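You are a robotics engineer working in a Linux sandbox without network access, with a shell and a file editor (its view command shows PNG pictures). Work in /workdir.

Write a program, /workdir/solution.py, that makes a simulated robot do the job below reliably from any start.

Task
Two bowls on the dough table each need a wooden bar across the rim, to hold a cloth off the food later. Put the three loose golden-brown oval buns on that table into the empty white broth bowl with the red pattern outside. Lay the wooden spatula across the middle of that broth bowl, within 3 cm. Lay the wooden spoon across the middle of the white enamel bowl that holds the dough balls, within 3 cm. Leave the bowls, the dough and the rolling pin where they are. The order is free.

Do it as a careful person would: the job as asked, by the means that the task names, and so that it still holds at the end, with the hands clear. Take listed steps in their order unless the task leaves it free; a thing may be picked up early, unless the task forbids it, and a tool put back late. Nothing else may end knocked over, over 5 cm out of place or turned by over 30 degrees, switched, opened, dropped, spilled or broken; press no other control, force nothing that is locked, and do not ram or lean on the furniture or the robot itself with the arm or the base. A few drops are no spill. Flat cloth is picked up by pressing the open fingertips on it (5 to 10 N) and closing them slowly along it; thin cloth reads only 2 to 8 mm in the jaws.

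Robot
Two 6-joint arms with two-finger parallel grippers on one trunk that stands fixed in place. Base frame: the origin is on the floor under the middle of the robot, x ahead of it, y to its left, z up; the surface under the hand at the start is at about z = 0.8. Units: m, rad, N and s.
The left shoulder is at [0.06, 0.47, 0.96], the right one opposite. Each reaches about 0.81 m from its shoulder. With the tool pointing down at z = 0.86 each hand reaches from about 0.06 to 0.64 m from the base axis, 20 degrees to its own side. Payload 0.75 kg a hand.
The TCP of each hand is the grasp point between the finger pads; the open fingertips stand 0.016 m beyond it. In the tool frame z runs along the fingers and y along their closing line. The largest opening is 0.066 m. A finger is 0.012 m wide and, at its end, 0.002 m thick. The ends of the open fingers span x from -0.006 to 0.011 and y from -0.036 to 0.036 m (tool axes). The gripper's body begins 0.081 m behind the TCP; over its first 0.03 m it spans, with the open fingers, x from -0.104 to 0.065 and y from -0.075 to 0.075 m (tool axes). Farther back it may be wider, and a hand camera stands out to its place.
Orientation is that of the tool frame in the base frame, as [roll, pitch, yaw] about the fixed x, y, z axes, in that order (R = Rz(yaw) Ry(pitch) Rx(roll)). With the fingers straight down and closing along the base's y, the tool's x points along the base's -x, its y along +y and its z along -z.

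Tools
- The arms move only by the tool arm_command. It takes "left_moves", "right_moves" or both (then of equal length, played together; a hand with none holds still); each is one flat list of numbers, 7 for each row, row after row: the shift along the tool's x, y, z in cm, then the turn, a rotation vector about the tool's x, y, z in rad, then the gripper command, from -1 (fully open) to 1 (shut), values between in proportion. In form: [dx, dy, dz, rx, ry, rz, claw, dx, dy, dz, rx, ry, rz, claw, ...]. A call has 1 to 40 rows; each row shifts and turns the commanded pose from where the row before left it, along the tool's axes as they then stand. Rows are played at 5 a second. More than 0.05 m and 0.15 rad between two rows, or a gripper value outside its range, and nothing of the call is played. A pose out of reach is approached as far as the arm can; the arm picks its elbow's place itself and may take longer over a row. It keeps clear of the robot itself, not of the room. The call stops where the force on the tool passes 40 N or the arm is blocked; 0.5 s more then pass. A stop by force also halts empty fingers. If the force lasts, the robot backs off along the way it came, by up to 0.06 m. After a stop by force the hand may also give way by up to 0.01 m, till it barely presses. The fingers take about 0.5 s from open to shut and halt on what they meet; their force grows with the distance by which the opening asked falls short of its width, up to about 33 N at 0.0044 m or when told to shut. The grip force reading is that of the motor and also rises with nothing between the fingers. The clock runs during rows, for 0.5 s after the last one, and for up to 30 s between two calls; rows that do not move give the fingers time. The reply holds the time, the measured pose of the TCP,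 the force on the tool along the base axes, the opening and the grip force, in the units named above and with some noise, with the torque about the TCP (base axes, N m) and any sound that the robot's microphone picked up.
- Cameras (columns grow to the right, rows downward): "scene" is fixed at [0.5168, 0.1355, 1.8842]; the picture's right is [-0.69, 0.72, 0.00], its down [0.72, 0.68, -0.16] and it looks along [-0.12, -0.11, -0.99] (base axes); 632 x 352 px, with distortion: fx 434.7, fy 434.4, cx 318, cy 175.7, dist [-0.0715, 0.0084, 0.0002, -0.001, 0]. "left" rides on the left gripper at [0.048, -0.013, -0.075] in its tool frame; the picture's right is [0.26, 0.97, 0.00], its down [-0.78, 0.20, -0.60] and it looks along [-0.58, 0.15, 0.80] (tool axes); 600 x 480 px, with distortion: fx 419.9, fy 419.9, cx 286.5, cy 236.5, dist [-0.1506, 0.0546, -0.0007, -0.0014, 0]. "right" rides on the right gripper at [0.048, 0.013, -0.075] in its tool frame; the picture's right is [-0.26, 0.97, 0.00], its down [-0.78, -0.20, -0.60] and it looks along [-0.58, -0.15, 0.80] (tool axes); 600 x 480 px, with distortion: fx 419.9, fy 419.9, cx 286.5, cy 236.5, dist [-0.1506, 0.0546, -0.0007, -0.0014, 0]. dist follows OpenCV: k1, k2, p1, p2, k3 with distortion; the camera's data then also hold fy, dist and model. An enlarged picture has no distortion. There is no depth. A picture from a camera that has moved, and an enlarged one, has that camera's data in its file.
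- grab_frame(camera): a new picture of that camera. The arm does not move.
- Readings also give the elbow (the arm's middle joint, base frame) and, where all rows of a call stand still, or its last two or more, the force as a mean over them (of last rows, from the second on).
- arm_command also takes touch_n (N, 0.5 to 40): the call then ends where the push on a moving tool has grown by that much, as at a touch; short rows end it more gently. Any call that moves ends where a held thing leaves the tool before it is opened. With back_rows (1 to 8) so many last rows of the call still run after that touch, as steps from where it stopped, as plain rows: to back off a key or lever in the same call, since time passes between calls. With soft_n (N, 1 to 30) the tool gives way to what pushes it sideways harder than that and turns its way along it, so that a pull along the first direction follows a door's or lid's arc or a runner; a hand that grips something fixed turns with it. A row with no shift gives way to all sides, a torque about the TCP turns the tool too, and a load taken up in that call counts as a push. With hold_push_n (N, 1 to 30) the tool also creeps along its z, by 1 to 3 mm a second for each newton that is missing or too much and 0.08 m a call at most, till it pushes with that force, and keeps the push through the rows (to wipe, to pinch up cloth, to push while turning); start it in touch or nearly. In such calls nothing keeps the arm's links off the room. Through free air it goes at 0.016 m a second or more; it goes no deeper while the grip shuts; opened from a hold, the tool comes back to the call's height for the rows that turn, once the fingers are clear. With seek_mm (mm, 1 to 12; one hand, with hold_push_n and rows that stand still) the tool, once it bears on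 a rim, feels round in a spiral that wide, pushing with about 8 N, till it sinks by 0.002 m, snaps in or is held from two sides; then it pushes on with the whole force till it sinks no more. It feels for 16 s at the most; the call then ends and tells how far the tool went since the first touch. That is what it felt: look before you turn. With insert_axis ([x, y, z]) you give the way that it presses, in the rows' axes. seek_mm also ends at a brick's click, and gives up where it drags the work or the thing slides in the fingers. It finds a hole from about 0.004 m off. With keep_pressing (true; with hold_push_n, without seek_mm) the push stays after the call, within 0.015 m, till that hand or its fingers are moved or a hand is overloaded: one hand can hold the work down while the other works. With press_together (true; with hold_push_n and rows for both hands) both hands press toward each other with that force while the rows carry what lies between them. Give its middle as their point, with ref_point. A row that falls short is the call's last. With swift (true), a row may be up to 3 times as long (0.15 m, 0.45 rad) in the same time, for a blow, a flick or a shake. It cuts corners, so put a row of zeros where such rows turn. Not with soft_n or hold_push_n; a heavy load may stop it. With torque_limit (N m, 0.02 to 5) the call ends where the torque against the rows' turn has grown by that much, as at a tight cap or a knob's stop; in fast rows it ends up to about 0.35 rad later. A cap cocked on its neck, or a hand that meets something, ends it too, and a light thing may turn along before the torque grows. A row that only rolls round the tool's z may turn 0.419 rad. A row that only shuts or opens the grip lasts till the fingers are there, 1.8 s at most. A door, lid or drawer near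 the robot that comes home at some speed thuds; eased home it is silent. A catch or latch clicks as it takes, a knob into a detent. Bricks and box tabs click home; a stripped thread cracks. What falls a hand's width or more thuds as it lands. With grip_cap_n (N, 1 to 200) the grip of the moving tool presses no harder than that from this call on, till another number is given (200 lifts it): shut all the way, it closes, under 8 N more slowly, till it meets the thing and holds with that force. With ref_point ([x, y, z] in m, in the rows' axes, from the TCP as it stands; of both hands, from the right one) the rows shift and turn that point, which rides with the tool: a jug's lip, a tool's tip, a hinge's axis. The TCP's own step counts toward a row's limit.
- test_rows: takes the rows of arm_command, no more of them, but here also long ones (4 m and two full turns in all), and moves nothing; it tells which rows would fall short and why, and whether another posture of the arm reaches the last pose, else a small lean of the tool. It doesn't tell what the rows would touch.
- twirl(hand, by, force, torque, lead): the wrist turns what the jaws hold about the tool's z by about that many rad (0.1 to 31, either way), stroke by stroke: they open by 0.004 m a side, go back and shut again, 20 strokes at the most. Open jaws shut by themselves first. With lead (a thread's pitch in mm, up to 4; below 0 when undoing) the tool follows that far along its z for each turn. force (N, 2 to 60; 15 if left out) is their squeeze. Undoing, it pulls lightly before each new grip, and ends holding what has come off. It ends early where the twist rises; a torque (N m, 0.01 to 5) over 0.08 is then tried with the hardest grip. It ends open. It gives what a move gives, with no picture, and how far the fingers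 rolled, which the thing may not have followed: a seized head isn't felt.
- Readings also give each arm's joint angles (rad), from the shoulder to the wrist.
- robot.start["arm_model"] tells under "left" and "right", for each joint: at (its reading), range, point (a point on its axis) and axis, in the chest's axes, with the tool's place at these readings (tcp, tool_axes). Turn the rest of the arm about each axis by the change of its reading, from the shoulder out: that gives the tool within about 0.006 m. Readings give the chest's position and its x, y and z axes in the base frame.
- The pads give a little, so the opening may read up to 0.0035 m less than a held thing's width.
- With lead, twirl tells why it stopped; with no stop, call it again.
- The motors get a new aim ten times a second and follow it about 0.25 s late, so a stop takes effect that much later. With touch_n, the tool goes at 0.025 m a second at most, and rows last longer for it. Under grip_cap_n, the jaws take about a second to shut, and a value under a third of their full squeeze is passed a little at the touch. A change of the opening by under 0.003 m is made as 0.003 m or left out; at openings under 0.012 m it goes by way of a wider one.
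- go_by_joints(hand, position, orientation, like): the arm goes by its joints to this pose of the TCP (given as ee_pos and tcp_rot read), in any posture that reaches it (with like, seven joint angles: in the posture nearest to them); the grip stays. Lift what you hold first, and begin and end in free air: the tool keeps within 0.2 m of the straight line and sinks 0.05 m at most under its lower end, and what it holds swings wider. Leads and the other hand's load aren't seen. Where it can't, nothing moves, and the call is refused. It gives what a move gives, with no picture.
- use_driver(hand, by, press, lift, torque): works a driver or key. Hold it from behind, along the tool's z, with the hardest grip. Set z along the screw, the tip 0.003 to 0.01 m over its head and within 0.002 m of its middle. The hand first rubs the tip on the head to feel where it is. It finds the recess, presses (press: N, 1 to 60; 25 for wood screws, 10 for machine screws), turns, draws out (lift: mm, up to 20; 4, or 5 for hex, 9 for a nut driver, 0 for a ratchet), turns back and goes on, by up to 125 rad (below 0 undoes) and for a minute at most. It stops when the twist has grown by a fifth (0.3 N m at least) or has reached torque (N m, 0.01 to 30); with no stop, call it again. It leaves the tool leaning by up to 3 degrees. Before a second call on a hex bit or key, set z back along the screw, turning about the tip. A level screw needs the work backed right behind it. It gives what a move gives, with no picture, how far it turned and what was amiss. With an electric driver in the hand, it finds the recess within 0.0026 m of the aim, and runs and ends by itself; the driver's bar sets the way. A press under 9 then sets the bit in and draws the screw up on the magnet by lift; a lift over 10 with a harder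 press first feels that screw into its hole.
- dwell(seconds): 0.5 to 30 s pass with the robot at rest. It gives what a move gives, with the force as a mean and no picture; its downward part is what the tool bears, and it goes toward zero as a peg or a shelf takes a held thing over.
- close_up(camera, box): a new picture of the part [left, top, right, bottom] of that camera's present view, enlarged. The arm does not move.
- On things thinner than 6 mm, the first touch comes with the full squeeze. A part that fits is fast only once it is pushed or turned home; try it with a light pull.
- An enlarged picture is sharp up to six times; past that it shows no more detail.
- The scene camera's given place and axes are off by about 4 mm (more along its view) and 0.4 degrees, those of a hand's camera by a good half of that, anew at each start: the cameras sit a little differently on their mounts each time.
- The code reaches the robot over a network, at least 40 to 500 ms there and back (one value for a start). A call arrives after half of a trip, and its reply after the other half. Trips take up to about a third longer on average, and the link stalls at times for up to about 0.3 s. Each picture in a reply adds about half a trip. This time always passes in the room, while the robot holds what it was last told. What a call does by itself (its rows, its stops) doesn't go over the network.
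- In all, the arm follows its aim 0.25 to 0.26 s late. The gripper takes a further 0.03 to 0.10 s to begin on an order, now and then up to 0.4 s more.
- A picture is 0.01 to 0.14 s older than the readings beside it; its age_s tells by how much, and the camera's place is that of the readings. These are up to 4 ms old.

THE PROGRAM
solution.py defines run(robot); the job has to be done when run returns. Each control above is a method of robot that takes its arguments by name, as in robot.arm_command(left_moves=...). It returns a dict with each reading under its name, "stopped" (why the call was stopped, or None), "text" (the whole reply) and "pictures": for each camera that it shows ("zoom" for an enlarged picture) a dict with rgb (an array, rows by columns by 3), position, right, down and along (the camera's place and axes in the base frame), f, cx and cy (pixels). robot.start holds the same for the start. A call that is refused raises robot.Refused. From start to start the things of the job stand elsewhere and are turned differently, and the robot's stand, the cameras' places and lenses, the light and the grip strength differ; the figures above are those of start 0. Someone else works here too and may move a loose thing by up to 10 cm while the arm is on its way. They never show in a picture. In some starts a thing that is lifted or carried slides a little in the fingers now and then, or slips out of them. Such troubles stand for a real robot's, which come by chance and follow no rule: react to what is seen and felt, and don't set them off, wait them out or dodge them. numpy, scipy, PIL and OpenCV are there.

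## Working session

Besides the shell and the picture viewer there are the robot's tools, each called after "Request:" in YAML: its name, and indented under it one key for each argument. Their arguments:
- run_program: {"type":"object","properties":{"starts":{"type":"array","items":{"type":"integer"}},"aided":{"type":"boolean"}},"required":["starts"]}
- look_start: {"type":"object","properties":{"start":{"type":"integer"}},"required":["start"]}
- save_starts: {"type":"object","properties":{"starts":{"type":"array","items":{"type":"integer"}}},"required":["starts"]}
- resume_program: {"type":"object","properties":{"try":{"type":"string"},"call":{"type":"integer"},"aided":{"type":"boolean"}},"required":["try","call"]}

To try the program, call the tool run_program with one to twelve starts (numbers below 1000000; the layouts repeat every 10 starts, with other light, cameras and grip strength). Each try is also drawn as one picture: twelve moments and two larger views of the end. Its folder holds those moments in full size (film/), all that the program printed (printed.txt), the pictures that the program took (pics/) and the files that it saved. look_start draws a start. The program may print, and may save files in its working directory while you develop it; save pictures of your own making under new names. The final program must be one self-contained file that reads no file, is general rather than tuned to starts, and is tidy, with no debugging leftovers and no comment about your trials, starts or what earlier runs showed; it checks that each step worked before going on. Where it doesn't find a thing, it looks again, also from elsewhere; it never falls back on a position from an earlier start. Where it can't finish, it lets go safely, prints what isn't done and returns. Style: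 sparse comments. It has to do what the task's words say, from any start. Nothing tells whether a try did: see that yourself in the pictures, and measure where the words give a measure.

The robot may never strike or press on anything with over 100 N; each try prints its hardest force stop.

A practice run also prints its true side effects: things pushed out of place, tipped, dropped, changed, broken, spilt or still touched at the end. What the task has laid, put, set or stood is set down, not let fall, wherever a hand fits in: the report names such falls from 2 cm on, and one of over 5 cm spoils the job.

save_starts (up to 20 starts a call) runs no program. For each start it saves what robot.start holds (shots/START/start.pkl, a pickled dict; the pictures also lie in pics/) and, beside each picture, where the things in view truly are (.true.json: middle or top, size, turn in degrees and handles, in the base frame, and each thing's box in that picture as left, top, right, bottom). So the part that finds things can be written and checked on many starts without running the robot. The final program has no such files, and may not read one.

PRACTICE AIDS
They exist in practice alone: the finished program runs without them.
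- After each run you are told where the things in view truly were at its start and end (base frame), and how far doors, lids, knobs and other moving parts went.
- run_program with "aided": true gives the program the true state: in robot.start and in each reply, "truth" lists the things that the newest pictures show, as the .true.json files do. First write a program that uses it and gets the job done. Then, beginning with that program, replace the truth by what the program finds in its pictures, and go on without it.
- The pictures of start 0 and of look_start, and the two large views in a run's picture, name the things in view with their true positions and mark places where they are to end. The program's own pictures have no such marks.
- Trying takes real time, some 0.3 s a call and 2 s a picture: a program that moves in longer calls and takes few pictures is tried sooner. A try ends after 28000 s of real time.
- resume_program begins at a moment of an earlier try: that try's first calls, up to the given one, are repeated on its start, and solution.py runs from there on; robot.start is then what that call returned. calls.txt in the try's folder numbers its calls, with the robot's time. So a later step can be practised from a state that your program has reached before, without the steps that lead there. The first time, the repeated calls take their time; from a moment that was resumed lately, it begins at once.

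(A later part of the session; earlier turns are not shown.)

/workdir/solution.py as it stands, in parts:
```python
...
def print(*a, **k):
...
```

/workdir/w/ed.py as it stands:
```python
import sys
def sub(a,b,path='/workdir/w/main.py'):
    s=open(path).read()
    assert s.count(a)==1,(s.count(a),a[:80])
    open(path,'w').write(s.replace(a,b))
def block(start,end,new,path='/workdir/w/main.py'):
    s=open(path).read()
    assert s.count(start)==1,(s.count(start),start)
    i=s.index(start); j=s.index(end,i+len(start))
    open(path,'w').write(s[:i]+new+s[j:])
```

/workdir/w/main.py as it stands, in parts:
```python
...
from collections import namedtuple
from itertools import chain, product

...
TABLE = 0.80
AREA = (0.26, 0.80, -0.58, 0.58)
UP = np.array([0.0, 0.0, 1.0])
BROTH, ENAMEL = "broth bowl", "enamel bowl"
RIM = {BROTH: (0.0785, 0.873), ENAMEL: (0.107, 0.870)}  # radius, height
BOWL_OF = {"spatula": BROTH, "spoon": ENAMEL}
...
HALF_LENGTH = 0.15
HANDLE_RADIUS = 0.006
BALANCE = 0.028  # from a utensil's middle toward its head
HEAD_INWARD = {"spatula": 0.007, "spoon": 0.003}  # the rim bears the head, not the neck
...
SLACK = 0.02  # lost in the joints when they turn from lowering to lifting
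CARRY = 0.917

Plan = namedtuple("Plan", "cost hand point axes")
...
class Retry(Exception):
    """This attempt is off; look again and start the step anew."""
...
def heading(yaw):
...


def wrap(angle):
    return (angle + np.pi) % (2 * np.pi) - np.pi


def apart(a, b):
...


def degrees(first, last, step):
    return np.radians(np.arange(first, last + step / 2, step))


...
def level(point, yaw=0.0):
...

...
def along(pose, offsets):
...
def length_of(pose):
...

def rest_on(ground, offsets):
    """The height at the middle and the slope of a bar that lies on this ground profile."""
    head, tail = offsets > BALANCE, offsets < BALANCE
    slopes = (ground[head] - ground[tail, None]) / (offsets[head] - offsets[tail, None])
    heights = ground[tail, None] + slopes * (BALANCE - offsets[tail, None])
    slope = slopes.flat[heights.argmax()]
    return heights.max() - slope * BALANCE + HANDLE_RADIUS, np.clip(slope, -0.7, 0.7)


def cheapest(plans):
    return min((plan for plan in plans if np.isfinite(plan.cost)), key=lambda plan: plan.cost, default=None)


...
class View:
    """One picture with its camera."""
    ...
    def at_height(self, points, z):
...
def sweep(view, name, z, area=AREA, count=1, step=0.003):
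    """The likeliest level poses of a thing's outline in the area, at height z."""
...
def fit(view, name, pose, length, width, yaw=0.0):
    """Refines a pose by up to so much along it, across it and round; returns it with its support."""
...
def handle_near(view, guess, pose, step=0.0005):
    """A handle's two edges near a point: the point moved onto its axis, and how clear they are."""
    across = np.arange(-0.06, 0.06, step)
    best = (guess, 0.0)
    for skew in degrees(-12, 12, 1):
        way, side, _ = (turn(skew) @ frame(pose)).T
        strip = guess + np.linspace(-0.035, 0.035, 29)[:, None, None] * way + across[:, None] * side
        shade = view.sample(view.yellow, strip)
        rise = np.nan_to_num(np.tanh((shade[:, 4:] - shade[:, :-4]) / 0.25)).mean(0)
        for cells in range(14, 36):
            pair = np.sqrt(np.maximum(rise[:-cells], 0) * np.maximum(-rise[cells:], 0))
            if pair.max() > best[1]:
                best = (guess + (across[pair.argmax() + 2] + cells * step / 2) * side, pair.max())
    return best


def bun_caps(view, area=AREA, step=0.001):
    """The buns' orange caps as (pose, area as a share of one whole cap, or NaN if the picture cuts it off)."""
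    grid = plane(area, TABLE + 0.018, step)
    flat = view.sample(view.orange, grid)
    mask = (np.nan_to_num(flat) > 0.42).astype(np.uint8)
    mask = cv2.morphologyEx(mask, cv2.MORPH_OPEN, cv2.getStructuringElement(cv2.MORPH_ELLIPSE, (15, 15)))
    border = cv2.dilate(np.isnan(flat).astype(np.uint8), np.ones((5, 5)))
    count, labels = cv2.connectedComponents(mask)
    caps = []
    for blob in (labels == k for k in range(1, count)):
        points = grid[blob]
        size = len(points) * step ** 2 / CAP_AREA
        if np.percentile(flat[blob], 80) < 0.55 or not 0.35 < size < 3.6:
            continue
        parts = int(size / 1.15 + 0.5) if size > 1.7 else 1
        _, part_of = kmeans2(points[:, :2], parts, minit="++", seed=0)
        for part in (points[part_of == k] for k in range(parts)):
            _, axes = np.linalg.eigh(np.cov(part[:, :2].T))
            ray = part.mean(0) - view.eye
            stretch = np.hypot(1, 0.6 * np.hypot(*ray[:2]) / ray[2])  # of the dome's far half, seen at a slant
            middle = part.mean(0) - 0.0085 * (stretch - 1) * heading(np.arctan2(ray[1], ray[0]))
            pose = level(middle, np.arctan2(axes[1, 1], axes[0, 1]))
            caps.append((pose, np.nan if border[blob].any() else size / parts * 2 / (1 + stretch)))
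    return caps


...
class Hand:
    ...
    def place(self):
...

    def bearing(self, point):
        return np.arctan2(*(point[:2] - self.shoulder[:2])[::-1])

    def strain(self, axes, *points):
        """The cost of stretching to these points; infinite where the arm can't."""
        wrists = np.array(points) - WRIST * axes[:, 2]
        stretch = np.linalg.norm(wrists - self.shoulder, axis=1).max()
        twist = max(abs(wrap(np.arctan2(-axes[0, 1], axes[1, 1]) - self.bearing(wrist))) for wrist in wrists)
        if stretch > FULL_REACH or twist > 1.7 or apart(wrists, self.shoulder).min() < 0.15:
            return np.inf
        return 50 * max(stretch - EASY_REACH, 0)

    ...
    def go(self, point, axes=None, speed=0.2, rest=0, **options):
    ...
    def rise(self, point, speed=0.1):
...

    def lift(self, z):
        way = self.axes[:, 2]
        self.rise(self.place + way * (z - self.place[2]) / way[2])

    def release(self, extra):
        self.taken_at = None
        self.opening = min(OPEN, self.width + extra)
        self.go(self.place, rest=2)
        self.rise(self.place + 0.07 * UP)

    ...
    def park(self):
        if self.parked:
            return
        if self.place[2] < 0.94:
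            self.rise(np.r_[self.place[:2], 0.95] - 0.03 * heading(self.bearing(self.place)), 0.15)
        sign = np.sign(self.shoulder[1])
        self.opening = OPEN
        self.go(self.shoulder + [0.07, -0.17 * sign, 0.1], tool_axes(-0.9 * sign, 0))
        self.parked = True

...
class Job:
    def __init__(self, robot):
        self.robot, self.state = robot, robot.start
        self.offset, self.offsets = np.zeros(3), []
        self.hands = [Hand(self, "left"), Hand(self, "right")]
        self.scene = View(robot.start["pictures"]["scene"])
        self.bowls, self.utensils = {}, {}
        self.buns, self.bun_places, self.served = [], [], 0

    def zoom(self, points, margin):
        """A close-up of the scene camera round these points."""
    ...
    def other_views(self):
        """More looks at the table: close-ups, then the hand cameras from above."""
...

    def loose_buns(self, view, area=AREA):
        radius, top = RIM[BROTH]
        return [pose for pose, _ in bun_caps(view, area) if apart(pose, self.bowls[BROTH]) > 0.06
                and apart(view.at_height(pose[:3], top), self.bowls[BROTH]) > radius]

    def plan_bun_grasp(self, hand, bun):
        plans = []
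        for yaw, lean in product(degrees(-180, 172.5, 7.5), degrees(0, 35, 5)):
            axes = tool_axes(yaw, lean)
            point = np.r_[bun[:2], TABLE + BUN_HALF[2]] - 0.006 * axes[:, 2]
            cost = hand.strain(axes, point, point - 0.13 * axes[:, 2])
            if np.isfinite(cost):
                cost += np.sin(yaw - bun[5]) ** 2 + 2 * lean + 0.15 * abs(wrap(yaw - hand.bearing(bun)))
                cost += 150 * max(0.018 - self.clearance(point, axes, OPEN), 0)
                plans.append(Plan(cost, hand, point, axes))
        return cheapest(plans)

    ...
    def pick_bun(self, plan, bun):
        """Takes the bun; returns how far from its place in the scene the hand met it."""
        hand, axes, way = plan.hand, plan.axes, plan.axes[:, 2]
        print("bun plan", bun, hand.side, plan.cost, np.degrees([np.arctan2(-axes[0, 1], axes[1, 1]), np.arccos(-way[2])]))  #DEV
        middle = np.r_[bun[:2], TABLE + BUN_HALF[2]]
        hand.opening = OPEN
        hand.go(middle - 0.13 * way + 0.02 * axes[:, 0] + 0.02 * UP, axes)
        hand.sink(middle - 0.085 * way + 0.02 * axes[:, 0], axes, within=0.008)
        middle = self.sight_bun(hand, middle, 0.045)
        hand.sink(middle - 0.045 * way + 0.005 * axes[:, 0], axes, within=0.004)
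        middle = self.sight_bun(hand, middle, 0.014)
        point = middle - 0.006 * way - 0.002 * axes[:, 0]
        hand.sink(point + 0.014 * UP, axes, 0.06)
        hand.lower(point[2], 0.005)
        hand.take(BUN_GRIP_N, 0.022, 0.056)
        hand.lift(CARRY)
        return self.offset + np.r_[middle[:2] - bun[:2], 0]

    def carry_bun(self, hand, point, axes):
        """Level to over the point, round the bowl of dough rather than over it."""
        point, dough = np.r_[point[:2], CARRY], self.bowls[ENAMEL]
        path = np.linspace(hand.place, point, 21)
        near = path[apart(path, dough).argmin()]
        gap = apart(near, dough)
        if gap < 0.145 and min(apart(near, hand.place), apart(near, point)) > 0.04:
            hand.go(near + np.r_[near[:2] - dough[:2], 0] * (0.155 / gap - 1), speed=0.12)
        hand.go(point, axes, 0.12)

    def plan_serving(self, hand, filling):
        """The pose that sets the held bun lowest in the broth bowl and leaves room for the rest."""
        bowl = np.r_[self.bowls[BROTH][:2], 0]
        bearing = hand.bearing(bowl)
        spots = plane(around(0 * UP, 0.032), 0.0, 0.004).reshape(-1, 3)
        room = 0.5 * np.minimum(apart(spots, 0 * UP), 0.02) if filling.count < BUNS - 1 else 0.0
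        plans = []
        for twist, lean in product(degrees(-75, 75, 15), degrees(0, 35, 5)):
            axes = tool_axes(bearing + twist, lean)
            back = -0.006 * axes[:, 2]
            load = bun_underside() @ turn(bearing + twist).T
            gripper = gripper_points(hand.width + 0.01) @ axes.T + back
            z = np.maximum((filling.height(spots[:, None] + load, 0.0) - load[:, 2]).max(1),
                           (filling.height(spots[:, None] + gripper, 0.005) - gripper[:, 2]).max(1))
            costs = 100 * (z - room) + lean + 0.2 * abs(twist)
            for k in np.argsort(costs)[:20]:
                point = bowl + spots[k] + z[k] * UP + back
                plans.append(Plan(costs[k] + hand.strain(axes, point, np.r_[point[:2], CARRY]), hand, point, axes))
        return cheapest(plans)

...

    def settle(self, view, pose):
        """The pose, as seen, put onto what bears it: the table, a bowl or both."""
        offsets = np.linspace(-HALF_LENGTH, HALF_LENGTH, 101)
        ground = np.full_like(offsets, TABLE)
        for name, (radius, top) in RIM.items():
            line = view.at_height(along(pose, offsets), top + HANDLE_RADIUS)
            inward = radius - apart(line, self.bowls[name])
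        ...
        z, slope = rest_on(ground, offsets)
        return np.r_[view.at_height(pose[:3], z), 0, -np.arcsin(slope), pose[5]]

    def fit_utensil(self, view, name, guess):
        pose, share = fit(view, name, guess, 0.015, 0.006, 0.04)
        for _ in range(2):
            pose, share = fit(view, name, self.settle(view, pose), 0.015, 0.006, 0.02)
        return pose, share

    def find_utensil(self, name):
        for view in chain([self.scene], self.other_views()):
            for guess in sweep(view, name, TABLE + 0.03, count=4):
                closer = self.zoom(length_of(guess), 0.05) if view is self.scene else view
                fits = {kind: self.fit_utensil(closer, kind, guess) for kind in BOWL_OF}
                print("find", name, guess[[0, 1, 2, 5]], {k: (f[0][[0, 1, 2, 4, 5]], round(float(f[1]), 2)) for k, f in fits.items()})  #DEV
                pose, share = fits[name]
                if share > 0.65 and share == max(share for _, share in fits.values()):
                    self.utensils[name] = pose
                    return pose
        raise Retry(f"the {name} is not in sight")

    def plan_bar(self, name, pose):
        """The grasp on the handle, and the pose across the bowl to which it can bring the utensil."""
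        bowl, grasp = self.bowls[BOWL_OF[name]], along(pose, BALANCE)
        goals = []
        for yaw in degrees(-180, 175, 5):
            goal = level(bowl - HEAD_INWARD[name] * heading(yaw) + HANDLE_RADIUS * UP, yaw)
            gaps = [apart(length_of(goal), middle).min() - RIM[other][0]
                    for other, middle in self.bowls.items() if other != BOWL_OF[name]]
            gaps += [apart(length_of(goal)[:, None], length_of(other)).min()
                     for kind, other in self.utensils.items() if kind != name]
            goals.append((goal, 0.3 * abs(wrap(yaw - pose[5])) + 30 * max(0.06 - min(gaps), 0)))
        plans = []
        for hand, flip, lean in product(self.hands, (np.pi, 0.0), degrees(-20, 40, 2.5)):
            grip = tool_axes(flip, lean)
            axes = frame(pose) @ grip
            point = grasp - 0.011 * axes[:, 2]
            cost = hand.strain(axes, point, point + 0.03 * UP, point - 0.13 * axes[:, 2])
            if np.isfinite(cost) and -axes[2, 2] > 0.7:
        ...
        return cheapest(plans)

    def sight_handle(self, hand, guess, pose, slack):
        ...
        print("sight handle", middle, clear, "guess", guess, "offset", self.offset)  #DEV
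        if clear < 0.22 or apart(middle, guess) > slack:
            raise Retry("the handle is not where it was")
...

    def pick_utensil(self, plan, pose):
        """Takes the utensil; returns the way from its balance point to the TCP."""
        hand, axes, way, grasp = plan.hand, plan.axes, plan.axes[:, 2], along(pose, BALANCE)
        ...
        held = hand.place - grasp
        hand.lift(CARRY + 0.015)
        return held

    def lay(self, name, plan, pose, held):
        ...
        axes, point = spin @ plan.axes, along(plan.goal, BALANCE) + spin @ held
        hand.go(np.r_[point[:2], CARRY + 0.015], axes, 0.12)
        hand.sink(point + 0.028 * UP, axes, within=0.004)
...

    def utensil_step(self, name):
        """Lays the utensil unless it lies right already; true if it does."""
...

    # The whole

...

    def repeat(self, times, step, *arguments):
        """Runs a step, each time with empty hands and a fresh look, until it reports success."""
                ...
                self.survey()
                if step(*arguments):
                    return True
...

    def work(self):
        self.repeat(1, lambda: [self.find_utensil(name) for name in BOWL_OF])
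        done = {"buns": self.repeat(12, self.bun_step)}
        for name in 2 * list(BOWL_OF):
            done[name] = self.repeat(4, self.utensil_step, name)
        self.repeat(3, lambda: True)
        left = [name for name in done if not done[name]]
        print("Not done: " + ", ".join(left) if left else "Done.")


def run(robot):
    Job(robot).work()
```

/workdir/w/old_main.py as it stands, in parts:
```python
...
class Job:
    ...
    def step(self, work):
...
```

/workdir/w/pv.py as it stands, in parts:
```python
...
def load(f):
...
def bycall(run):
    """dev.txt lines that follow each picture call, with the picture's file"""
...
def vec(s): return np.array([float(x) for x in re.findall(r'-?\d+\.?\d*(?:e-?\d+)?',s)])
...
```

View /tmp/a.png

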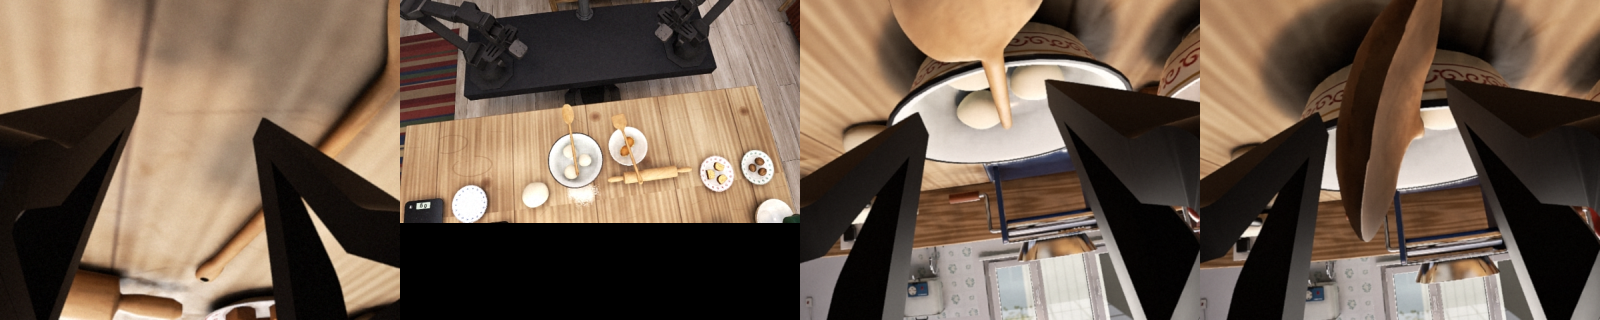

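```bash
cd /workdir/w; cat > e3.py <<'E'
from ed import *
sub("import chain, product","import chain, permutations, product")
sub("np.linspace(-0.035, 0.035, 29)","np.linspace(-0.06, 0.02, 33)")
sub("if clear < 0.22 or","if clear < 0.27 or")
sub('''def degrees(first''','''def pushed_out(point, middle, distance):
    """The point, moved level till it is at least so far from the middle."""
    return point + np.r_[(point - middle)[:2], 0] * max(distance / apart(point, middle) - 1, 0)


def degrees(first''')
block("    def lift(self, z):","    def release(","")
sub('''        hand.lift(CARRY)
''','''        spot = pushed_out(hand.place, 2 * hand.place - self.bowls[BROTH], apart(hand.place, self.bowls[BROTH]) + 0.04)
        for name, bowl in self.bowls.items():
            spot = pushed_out(spot, bowl, RIM[name][0] + 0.045)
        hand.rise(np.r_[spot[:2], CARRY])
''')
sub('''        spot = pushed_out(hand.place, 2 * hand.place - self.bowls[BROTH], apart(hand.place, self.bowls[BROTH]) + 0.04)
''','''        spot = hand.place + 0.04 * heading(bearing(hand.place, self.bowls[BROTH]))  # away from the table's edge
''')
sub('''def wrap(angle):''','''def bearing(start, end):
    return np.arctan2(end[1] - start[1], end[0] - start[0])


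def wrap(angle):''')
sub('''    def bearing(self, point):
        return np.arctan2(*(point[:2] - self.shoulder[:2])[::-1])

''','')
s=open('main.py').read()
s=s.replace("self.bearing(wrist)","bearing(self.shoulder, wrist)").replace("self.bearing(self.place)","bearing(self.shoulder, self.place)").replace("hand.bearing(bun)","bearing(hand.shoulder, bun)")
s=s.replace("        bearing = hand.bearing(bowl)\n","        ahead = bearing(hand.shoulder, bowl)\n").replace("bearing + twist","ahead + twist")
s=s.replace("heading(np.arctan2(ray[1], ray[0]))","heading(bearing(view.eye, part.mean(0)))")
open('main.py','w').write(s)
sub('''        gap = apart(near, dough)
        if gap < 0.145 and min(apart(near, hand.place), apart(near, point)) > 0.04:
            hand.go(near + np.r_[near[:2] - dough[:2], 0] * (0.155 / gap - 1), speed=0.12)
''','''        if apart(near, dough) < 0.145 and min(apart(near, hand.place), apart(near, point)) > 0.04:
            hand.go(pushed_out(near, dough, 0.155), speed=0.12)
''')
sub("hand.lift(CARRY + 0.015)","hand.rise(np.r_[hand.place[:2], BAR_CARRY])")
sub("hand.go(np.r_[point[:2], CARRY + 0.015], axes, 0.12)","hand.go(np.r_[point[:2], BAR_CARRY], axes, 0.12)")
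sub("CARRY = 0.917\n","CARRY, BAR_CARRY = 0.917, 0.93\n")
sub("point, point + 0.03 * UP, point - 0.13","point, np.r_[point[:2], BAR_CARRY], point - 0.13")
sub('''        return [pose for pose, _ in bun_caps(view, area) if apart(pose, self.bowls[BROTH]) > 0.06
                and apart(view.at_height(pose[:3], top), self.bowls[BROTH]) > radius]
''','''        return [pose for pose, _ in bun_caps(view, area)
                if apart(pose, view.eye) < view.eye[2] - TABLE and apart(pose, self.bowls[BROTH]) > 0.06
                and apart(view.at_height(pose[:3], top), self.bowls[BROTH]) > radius]
''')
sub('''    def loose_buns(self, view, area=AREA):
''','''    def loose_buns(self, view, area=AREA):
        """The buns outside the broth bowl that the camera looks down on steeply enough."""
''')
block("    def fit_utensil(","    def plan_bar(",'''    def fit_utensil(self, view, name, guess):
        seen, _ = fit(view, name, guess, 0.015, 0.006, 0.04)
        fits = []
        for shift in (0.0, -0.018, 0.018):  # a tilted one looks shorter
            pose = level(along(seen, shift), seen[5])
            for _ in range(2):
                pose, share = fit(view, name, self.settle(view, pose), 0.018, 0.003, 0.02)
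            fits.append((pose, share))
        return max(fits, key=lambda result: result[1])

    def bars_in_sight(self):
        """Yields each wooden bar that is seen, fitted as either utensil."""
        places = []
        for view in chain([self.scene], self.other_views()):
            for guess in sweep(view, "spatula", TABLE + 0.03, count=4):
                if all(apart(guess, place) > 0.06 for place in places):
                    closer = self.zoom(length_of(guess), 0.05) if view is self.scene else view
                    fits = {name: self.fit_utensil(closer, name, guess) for name in BOWL_OF}
                    print("find", guess[[0, 1, 2, 5]], {k: (f[0][[0, 1, 2, 4, 5]], round(float(f[1]), 2)) for k, f in fits.items()})  #DEV
                    if max(share for _, share in fits.values()) > 0.73:
                        places.append(guess)
                        yield fits

    def find_utensils(self):
        """Looks for both at once, since each is best told by the other."""
        bars = list(islice(self.bars_in_sight(), len(BOWL_OF)))
        names = max(permutations(BOWL_OF), key=lambda names: sum(bar[name][1] for name, bar in zip(names, bars)))
        self.utensils = {name: bar[name][0] for name, bar in zip(names, bars)}
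        return True

    def lies_right(self, name):
        pose, bowl = self.utensils.get(name), self.bowls.get(BOWL_OF[name])
        return pose is not None and pose[2] > bowl[2] and apart(pose, bowl) < 0.022

''')
sub("import chain, permutations","import chain, islice, permutations")
block("    def utensil_step(","    # The whole",'''    def bar_step(self):
        """Lays one more utensil; true when both lie right."""
        self.find_utensils()
        wanting = [name for name in BOWL_OF if not self.lies_right(name)]
        if not wanting:
            return True
        name = min(wanting, key=self.attempts.count)
        self.attempts.append(name)
        if name not in self.utensils:
            raise Retry(f"the {name} is not in sight")
        pose = self.utensils[name]
        plan = self.plan_bar(name, pose)
        if not plan:
            raise Retry(f"the {name} is out of reach")
        print("bar", name, pose)  #DEV
        self.lay(name, plan, pose, self.pick_utensil(plan, pose))
        return False

''')
sub("        self.bowls, self.utensils = {}, {}\n","        self.bowls, self.utensils, self.attempts = {}, {}, []\n")
sub("def repeat(self, times, step, *arguments):","def repeat(self, times, step):")
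sub("if step(*arguments):","if step():")
block("    def work(self):","def run(robot)",'''    def work(self):
        self.repeat(2, self.find_utensils)
        left = [] if self.repeat(12, self.bun_step) else ["buns"]
        if not self.repeat(12, self.bar_step):
            self.repeat(3, self.find_utensils)
            left += [name for name in BOWL_OF if not self.lies_right(name)]
        print("Not done: " + ", ".join(left) if left else "Done.")


''')
E
python3 e3.py && ./mk.sh; cat > t24.py <<'E'
"""replays the utensil fits on the close-ups of earlier runs"""
from scn import *
import warnings,time; warnings.simplefilter('ignore')
from multiprocessing import Pool
cv2.setNumThreads(1)
def finds(runs):
    D=[]; seen=set()
    for run in runs:
        T={}; bowls={}
        for f,n,L in bycall(run):
            for l in L:
                m=re.match(r'\s+TRUTH wooden (\w+) \[(.*?)\] (\S+) tilt (\S+) \[(.*?)\]',l)
                if m: T[m[1]]=np.r_[vec(m[2]),float(m[3]),np.diff(vec(m[5]))]
                if l.startswith('bowl') and 'check' not in l: bowls[l[5:].split(' [')[0]]=vec(l)[:3]
                if l.startswith('find') and 'zoom' in f:
                    g=vec(l)[:4]; kind=[k for k in T if M.apart(T[k],g)<0.05]
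                    key=(run,tuple(np.round(g[:2]/0.02)))
                    if key in seen or not kind or T[kind[0]][2]<0.812: continue
                    seen.add(key); D.append((f'{run[-2:]}#{n}',f,M.level(g[:3],g[3]),kind[0],T[kind[0]],dict(bowls)))
    return D
def one(d):
    tag,f,g,kind,t,bowls=d; j=M.Job.__new__(M.Job); j.bowls=bowls; v=M.View(load(f)); t0=time.time()
    F={k:j.fit_utensil(v,k,g) for k in M.BOWL_OF}; p,s=F[kind]
    return f"{tag} {kind[:4]} {s:.2f}/{min(x[1] for x in F.values()) if s==max(x[1] for x in F.values()) else max(x[1] for x in F.values()):.2f} d{M.apart(p,t)*1000:.0f} dz{(p[2]-t[2])*1000:+.0f} pitch{np.degrees(p[4]):.0f} span{t[4]*1000:.0f}"
D=finds([d.split('/')[-1] for d in sorted(glob.glob('../runs/011_*'))])
with Pool(2) as p: print(*p.map(one,D),sep='; ')
E
time python3 t24.py
```

```text
863 ../solution.py
40#258 spat 0.94/0.72 d8 dz+1 pitch0 span19; 40#297 spat 0.92/0.71 d8 dz+2 pitch0 span26; 40#321 spoo 0.97/0.64 d10 dz-2 pitch-11 span86; 40#359 spoo 0.99/0.71 d10 dz-2 pitch0 span26; 41#216 spat 0.83/0.66 d10 dz+2 pitch0 span26; 41#241 spoo 0.99/0.71 d9 dz-2 pitch0 span28; 42#291 spat 0.77/0.77 d28 dz-3 pitch27 span37; 42#334 spoo 0.97/0.74 d6 dz-2 pitch0 span18; 42#364 spoo 0.97/0.71 d5 dz-2 pitch0 span28; 44#254 spoo 0.92/0.72 d5 dz+4 pitch-11 span132; 44#290 spoo 1.00/0.75 d7 dz-1 pitch0 span19; 44#296 spoo 0.65/0.54 d13 dz-71 pitch0 span19; 44#298 spoo 0.47/0.45 d26 dz-71 pitch0 span19; 45#191 spat 0.77/0.88 d6 dz+0 pitch0 span37; 45#248 spat 0.98/0.78 d3 dz-9 pitch-9 span26; 45#282 spoo 0.99/0.69 d4 dz-9 pitch0 span39; 45#325 spoo 0.99/0.73 d6 dz-2 pitch0 span28; 45#326 spat 0.90/0.67 d4 dz+2 pitch0 span30; 45#328 spoo 0.99/0.73 d5 dz-2 pitch0 span28; 45#362 spoo 1.00/0.73 d6 dz-2 pitch0 span24; 46#349 spat 0.83/0.64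 d10 dz+2 pitch0 span28; 46#373 spoo 0.87/0.70 d34 dz+7 pitch30 span91; 46#413 spoo 0.98/0.72 d15 dz-2 pitch0 span28
real	0m4.598s
user	0m8.214s
sys	0m0.610s
```

```bash
cd /workdir/w; cat > e4.py <<'E'
from ed import *
sub("    def settle(self, view, pose):","    def settle(self, view, pose, half_length):")
sub("offsets = np.linspace(-HALF_LENGTH, HALF_LENGTH, 101)","offsets = np.linspace(-half_length, half_length, 101)")
block("    def fit_utensil(","    def bars_in_sight(",'''    def fit_utensil(self, view, name, guess):
        seen, _ = fit(view, name, guess, 0.015, 0.006, 0.04)
        whole, short = (fit(view, name, self.settle(view, seen, half_length), 0.018, 0.006, 0.02)
                        for half_length in (HALF_LENGTH, HALF_LENGTH - 0.02))  # a tilted one looks shorter
        return short if short[1] > whole[1] + 0.015 else whole

''')
sub('''        return np.r_[view.at_height(pose[:3], z), 0, -np.arcsin(slope), pose[5]]''','''        return np.r_[view.at_height(pose[:3], z), 0, -np.arcsin(slope), pose[5]]''')
E
python3 e4.py;  python3 t24.py
```

```text
40#258 spat 0.94/0.72 d8 dz+1 pitch0 span19; 40#297 spat 0.92/0.71 d8 dz+2 pitch0 span26; 40#321 spoo 0.97/0.64 d10 dz-2 pitch-11 span86; 40#359 spoo 0.99/0.71 d10 dz-2 pitch0 span26; 41#216 spat 0.83/0.66 d10 dz+2 pitch0 span26; 41#241 spoo 0.99/0.71 d9 dz-2 pitch0 span28; 42#291 spat 0.56/0.65 d21 dz-2 pitch34 span37; 42#334 spoo 0.97/0.74 d6 dz-2 pitch0 span18; 42#364 spoo 0.97/0.71 d5 dz-2 pitch0 span28; 44#254 spoo 0.92/0.72 d5 dz+4 pitch-11 span132; 44#290 spoo 1.00/0.75 d7 dz-1 pitch0 span19; 44#296 spoo 0.65/0.54 d13 dz-71 pitch0 span19; 44#298 spoo 0.47/0.46 d23 dz-71 pitch0 span19; 45#191 spat 0.77/0.88 d6 dz+0 pitch0 span37; 45#248 spat 0.98/0.78 d3 dz-10 pitch-10 span26; 45#282 spoo 0.99/0.68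 d4 dz-9 pitch0 span39; 45#325 spoo 0.99/0.70 d6 dz-2 pitch0 span28; 45#326 spat 0.90/0.67 d4 dz+2 pitch0 span30; 45#328 spoo 0.99/0.71 d6 dz-2 pitch0 span28; 45#362 spoo 1.00/0.73 d6 dz-2 pitch0 span24; 46#349 spat 0.83/0.68 d10 dz+2 pitch0 span28; 46#373 spoo 0.85/0.74 d35 dz+3 pitch33 span91; 46#413 spoo 0.98/0.72 d15 dz-2 pitch0 span28
```

```bash
cd /workdir/w; cat > e5.py <<'E'
from ed import *
block("def rest_on(","def cheapest(",'''def rest_on(ground, offsets, weight_at=0.012):
    """The height at the middle and the slope of a bar that lies on this ground profile."""
    head, tail = offsets > weight_at, offsets < weight_at
    slopes = (ground[head] - ground[tail, None]) / (offsets[head] - offsets[tail, None])
    heights = ground[tail, None] + slopes * (weight_at - offsets[tail, None])
    slope = slopes.flat[heights.argmax()]
    return heights.max() - slope * weight_at + HANDLE_RADIUS, np.clip(slope, -0.7, 0.7)


''')
s=open('main.py').read().replace("BALANCE = 0.028  # from a utensil's middle toward its head","GRASP = 0.028  # from a utensil's middle toward its head").replace("BALANCE","GRASP").replace("from its balance point to the TCP","from the grasped point to the TCP")
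open('main.py','w').write(s)
E
python3 e5.py;  python3 t24.py | tr ';' '\n' | grep "42#291\|46#373\|40#321\|44#254"; sed -i "s/if l.startswith('find'):\n/&/" sm.py
cat > trouble_relay.py <<'E'

# dev only: a shorter reach for picking, so that far buns must be passed over
_plan = Job.plan_bun_grasp
def plan(self, hand, bun):
    return None if hand.side == 'left' and bun[1] < -0.02 else _plan(self, hand, bun)
Job.plan_bun_grasp = plan
E
./mk.sh relay
```

```text
 40#321 spoo 0.97/0.64 d10 dz-2 pitch-11 span86
 42#291 spat 0.90/0.83 d4 dz+0 pitch0 span37
 44#254 spoo 0.92/0.72 d5 dz+4 pitch-11 span132
 46#373 spoo 0.98/0.74 d15 dz-1 pitch-12 span91
865 ../solution.py
```

Request:
run_program:
  starts: [52,55,59]
  aided: true

```text
start 52: the program ran to its end; ended at 263 s after 240 calls; force stops 0; side effects: none; picture: runs/012_start52/film.png
truly, at the start (base frame, m): baursak middle [0.335, 0.154, 0.814], turned 95.0 degrees; broth bowl middle [0.493, 0.142, 0.836], turned 179.0 degrees; baursak middle [0.312, -0.144, 0.814], turned 69.0 degrees; baursak middle [0.338, 0.057, 0.814], turned 4.0 degrees; wooden spoon middle [0.45, -0.353, 0.808], turned -180.0 degrees; enamel bowl middle [0.53, -0.06, 0.835], turned 90.0 degrees; wooden spatula middle [0.422, 0.313, 0.806], turned -180.0 degrees; chilled dough ball middle [0.487, -0.085, 0.821], turned 90.0 degrees; chilled dough ball middle [0.53, -0.025, 0.82], turned 90.0 degrees; chilled dough ball middle [0.573, -0.085, 0.822], turned 90.0 degrees; rolling pin middle [0.625, 0.24, 0.824], turned -90.0 degrees
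truly, at the end (base frame, m): baursak middle [0.509, 0.135, 0.822], turned 94.0 degrees; broth bowl middle [0.493, 0.143, 0.836], turned -180.0 degrees; baursak middle [0.502, 0.176, 0.835], turned 69.0 degrees; baursak middle [0.471, 0.15, 0.825], turned 10.0 degrees; wooden spoon middle [0.534, -0.057, 0.878], turned -164.0 degrees; enamel bowl middle [0.53, -0.06, 0.835], turned 90.0 degrees; wooden spatula middle [0.498, 0.142, 0.877], turned 179.0 degrees
truly, parts that move: rusk mill crank turns from 0 (shut) to 360 (open) degrees: 0 at the start, 0 to 0 on the way, 0 at the end; wafer iron switch turns from -12 (shut) to 12 (open) degrees: -12 at the start, -12 to -12 on the way, -12 at the end; dough roller crank turns from 0 (shut) to 360 (open) degrees: -0 at the start, -0 to -0 on the way, -0 at the end
Done.

start 55: the program ran to its end; ended at 253 s after 236 calls; force stops 0; side effects: none; picture: runs/012_start55/film.png
truly, at the start (base frame, m): baursak middle [0.328, 0.182, 0.814], turned -44.0 degrees; broth bowl middle [0.499, 0.172, 0.836], turned -175.0 degrees; baursak middle [0.325, -0.095, 0.814], turned -96.0 degrees; baursak middle [0.351, 0.102, 0.814], turned -27.0 degrees; wooden spoon middle [0.438, -0.248, 0.808], turned 180.0 degrees; enamel bowl middle [0.53, -0.06, 0.835], turned 90.0 degrees; wooden spatula middle [0.44, 0.332, 0.806], turned -180.0 degrees; chilled dough ball middle [0.487, -0.085, 0.821], turned 90.0 degrees; rolling pin middle [0.625, 0.24, 0.824], turned -90.0 degrees; chilled dough ball middle [0.53, -0.025, 0.82], turned 90.0 degrees; chilled dough ball middle [0.573, -0.085, 0.822], turned 90.0 degrees
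truly, at the end (base frame, m): baursak middle [0.517, 0.17, 0.822], turned -41.0 degrees; broth bowl middle [0.499, 0.172, 0.836], turned -175.0 degrees; baursak middle [0.486, 0.148, 0.831], turned -96.0 degrees; baursak middle [0.476, 0.186, 0.825], turned 14.0 degrees; wooden spoon middle [0.532, -0.058, 0.878], turned -164.0 degrees; enamel bowl middle [0.53, -0.06, 0.835], turned 90.0 degrees; wooden spatula middle [0.504, 0.17, 0.877], turned 179.0 degrees
truly, parts that move: rusk mill crank turns from 0 (shut) to 360 (open) degrees: 0 at the start, 0 to 0 on the way, 0 at the end; dough roller crank turns from 0 (shut) to 360 (open) degrees: -0 at the start, -0 to -0 on the way, -0 at the end; wafer iron switch turns from -12 (shut) to 12 (open) degrees: -12 at the start, -12 to -12 on the way, -12 at the end
Done.

start 59: the program ran to its end; ended at 304 s after 256 calls; force stops 0; side effects: none; picture: runs/012_start59/film.png
truly, at the start (base frame, m): baursak middle [0.411, 0.176, 0.814], turned 42.0 degrees; broth bowl middle [0.55, 0.16, 0.836], turned 90.0 degrees; baursak middle [0.416, -0.1, 0.814], turned -54.0 degrees; baursak middle [0.403, 0.086, 0.814], turned 151.0 degrees; wooden spoon middle [0.475, -0.229, 0.808], turned 180.0 degrees; enamel bowl middle [0.58, -0.06, 0.835], turned 90.0 degrees; wooden spatula middle [0.46, 0.407, 0.806], turned -180.0 degrees; chilled dough ball middle [0.537, -0.085, 0.821], turned 90.0 degrees; chilled dough ball middle [0.58, -0.025, 0.82], turned 90.0 degrees; chilled dough ball middle [0.623, -0.085, 0.822], turned 90.0 degrees
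truly, at the end (base frame, m): baursak middle [0.566, 0.154, 0.823], turned -8.0 degrees; broth bowl middle [0.547, 0.161, 0.836], turned 92.0 degrees; baursak middle [0.532, 0.136, 0.83], turned -22.0 degrees; baursak middle [0.528, 0.175, 0.824], turned 115.0 degrees; wooden spoon middle [0.583, -0.056, 0.878], turned -157.0 degrees; enamel bowl middle [0.58, -0.06, 0.835], turned 90.0 degrees; wooden spatula middle [0.557, 0.155, 0.877], turned 173.0 degrees
truly, parts that move: rusk mill crank turns from 0 (shut) to 360 (open) degrees: 0 at the start, 0 to 0 on the way, 0 at the end; wafer iron switch turns from -12 (shut) to 12 (open) degrees: -12 at the start, -12 to -12 on the way, -12 at the end; dough roller crank turns from 0 (shut) to 360 (open) degrees: -0 at the start, -0 to -0 on the way, -0 at the end
again: the handle is not where it was
Done.
```

```bash
cd /workdir/w && cat mk.sh && ./mk.sh && wc -l main.py ../solution.py && python3 sm.py 012 | cut -c1-200 | head -120
```

```text
#!/bin/bash
cd /workdir/w
if [ "$1" = final ]; then grep -v '#DEV' main.py > ../solution.py; else
python3 - "$1" <<'PY'
import sys
s=open('main.py').read()+(open(f'trouble_{sys.argv[1]}.py').read() if sys.argv[1] else '')+open('devtail.py').read()
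s=s.replace('\n_run = run\n','''\n_run = run
import builtins
_f = open('dev.txt', 'a')
def print(*a, **k):
    builtins.print(*a, **k, file=_f, flush=True)
    if a and str(a[0]).startswith(('again', 'Not done', 'Done')): builtins.print(*a, **k)
''')
open('../solution.py','w').write(s)
PY
fi
python3 -m py_compile ../solution.py && wc -l ../solution.py
859 ../solution.py
  824 main.py
  859 ../solution.py
 1683 total
== 012_start52
 f.56/.99 f.97/.73 c0.00
 plan 0.3 -52 0 s9/1.04 s1/1.02 take#19l z0.820 w39 low N -2 c1.14
 plan 0.1 -8 0 s3/1.02 s2/1.02 take#64l z0.819 w36 low N -3 c2.27
 plan 0.0 60 0 s8/1.15 s1/1.15 take#105r z0.819 w36 c2.27
 plan 0.1 -98 0 s3/1.02 s1/1.01 take#139l z0.819 w38 low N -2 c3.36
 f.56/.99 f.97/.74 plan 0.0 0 -180 s6/0.67 s1/0.68 low N -1 take#181l z0.816 w10 held[-1 -4 0.79|-1 -4 0.79|true +1 -4 t6] low T -3
 f.91/.67 f.56/.99 plan 0.5 22 -165 s5/0.65 s2/0.70 low N +2 take#219r z0.819 w10 held[-1 -10 0.77|-1 -10 0.77|true -1 -11 t5] low T +0
 f.68/.99 f.91/.66
== 012_start55
 f.98/.74 f.61/.98 c0.00
 plan 0.0 -45 0 s4/1.01 s2/1.00 take#19l z0.820 w38 low N -2 c1.15
 plan 0.0 -38 0 s2/1.00 s2/0.99 take#63l z0.819 w37 low N -3 c2.19
 plan 0.1 75 0 s12/1.02 s2/0.99 take#102r z0.819 w36 c2.20
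 plan 0.2 -68 5 s3/0.98 s2/0.97 take#134l z0.818 w38 low N -3 c3.13
 f.98/.74 f.61/.98 plan 0.0 0 -180 s4/0.65 s0/0.69 low N -1 take#178l z0.816 w10 held[-3 -6 0.78|-3 -6 0.78|true +0 -6 t9] low T -3
 f.89/.66 f.61/.98 plan 0.5 22 -165 s11/0.54 s1/0.58 low N -0 take#216r z0.817 w10 held[-4 -16 0.55|-4 -16 0.55|true -2 -15 t4] low T -1
 f.71/.99 f.89/.65
== 012_start59
 f.66/.99 f.95/.72 c0.00
 plan 0.3 22 0 s2/1.06 s2/1.03 take#18l z0.818 w36 low N +2 c1.14
 plan 0.1 -22 0 s2/0.98 s2/0.96 take#64l z0.819 w37 low N -0 c2.26
 plan 0.7 -15 0 s7/1.06 s1/1.06 take#109r z0.817 w40 c2.27
 plan 0.6 -38 15 s8/0.89 s5/0.93 take#140l z0.829 w37 low N +4 c3.10
 f.62/.99 f.96/.73 plan 0.2 12 -180 s3/0.66 s51/0.27 >> the handle is not where it was #174
 f.62/.99 f.93/.71 plan 0.6 30 -160 s5/0.76 s2/0.79 low N +2 take#195r z0.819 w10 held[+1 +3 0.80|+1 +3 0.80|true +0 +1 t4] low T +6
 f.72/1.00 f.93/.71 plan 0.2 10 170 s4/0.69 s1/0.74 low N +1 take#231l z0.818 w10 held[+4 -2 0.84|+4 -2 0.84|true +5 -1 t6] low T -3
 f.69/1.00 f.88/.69
```

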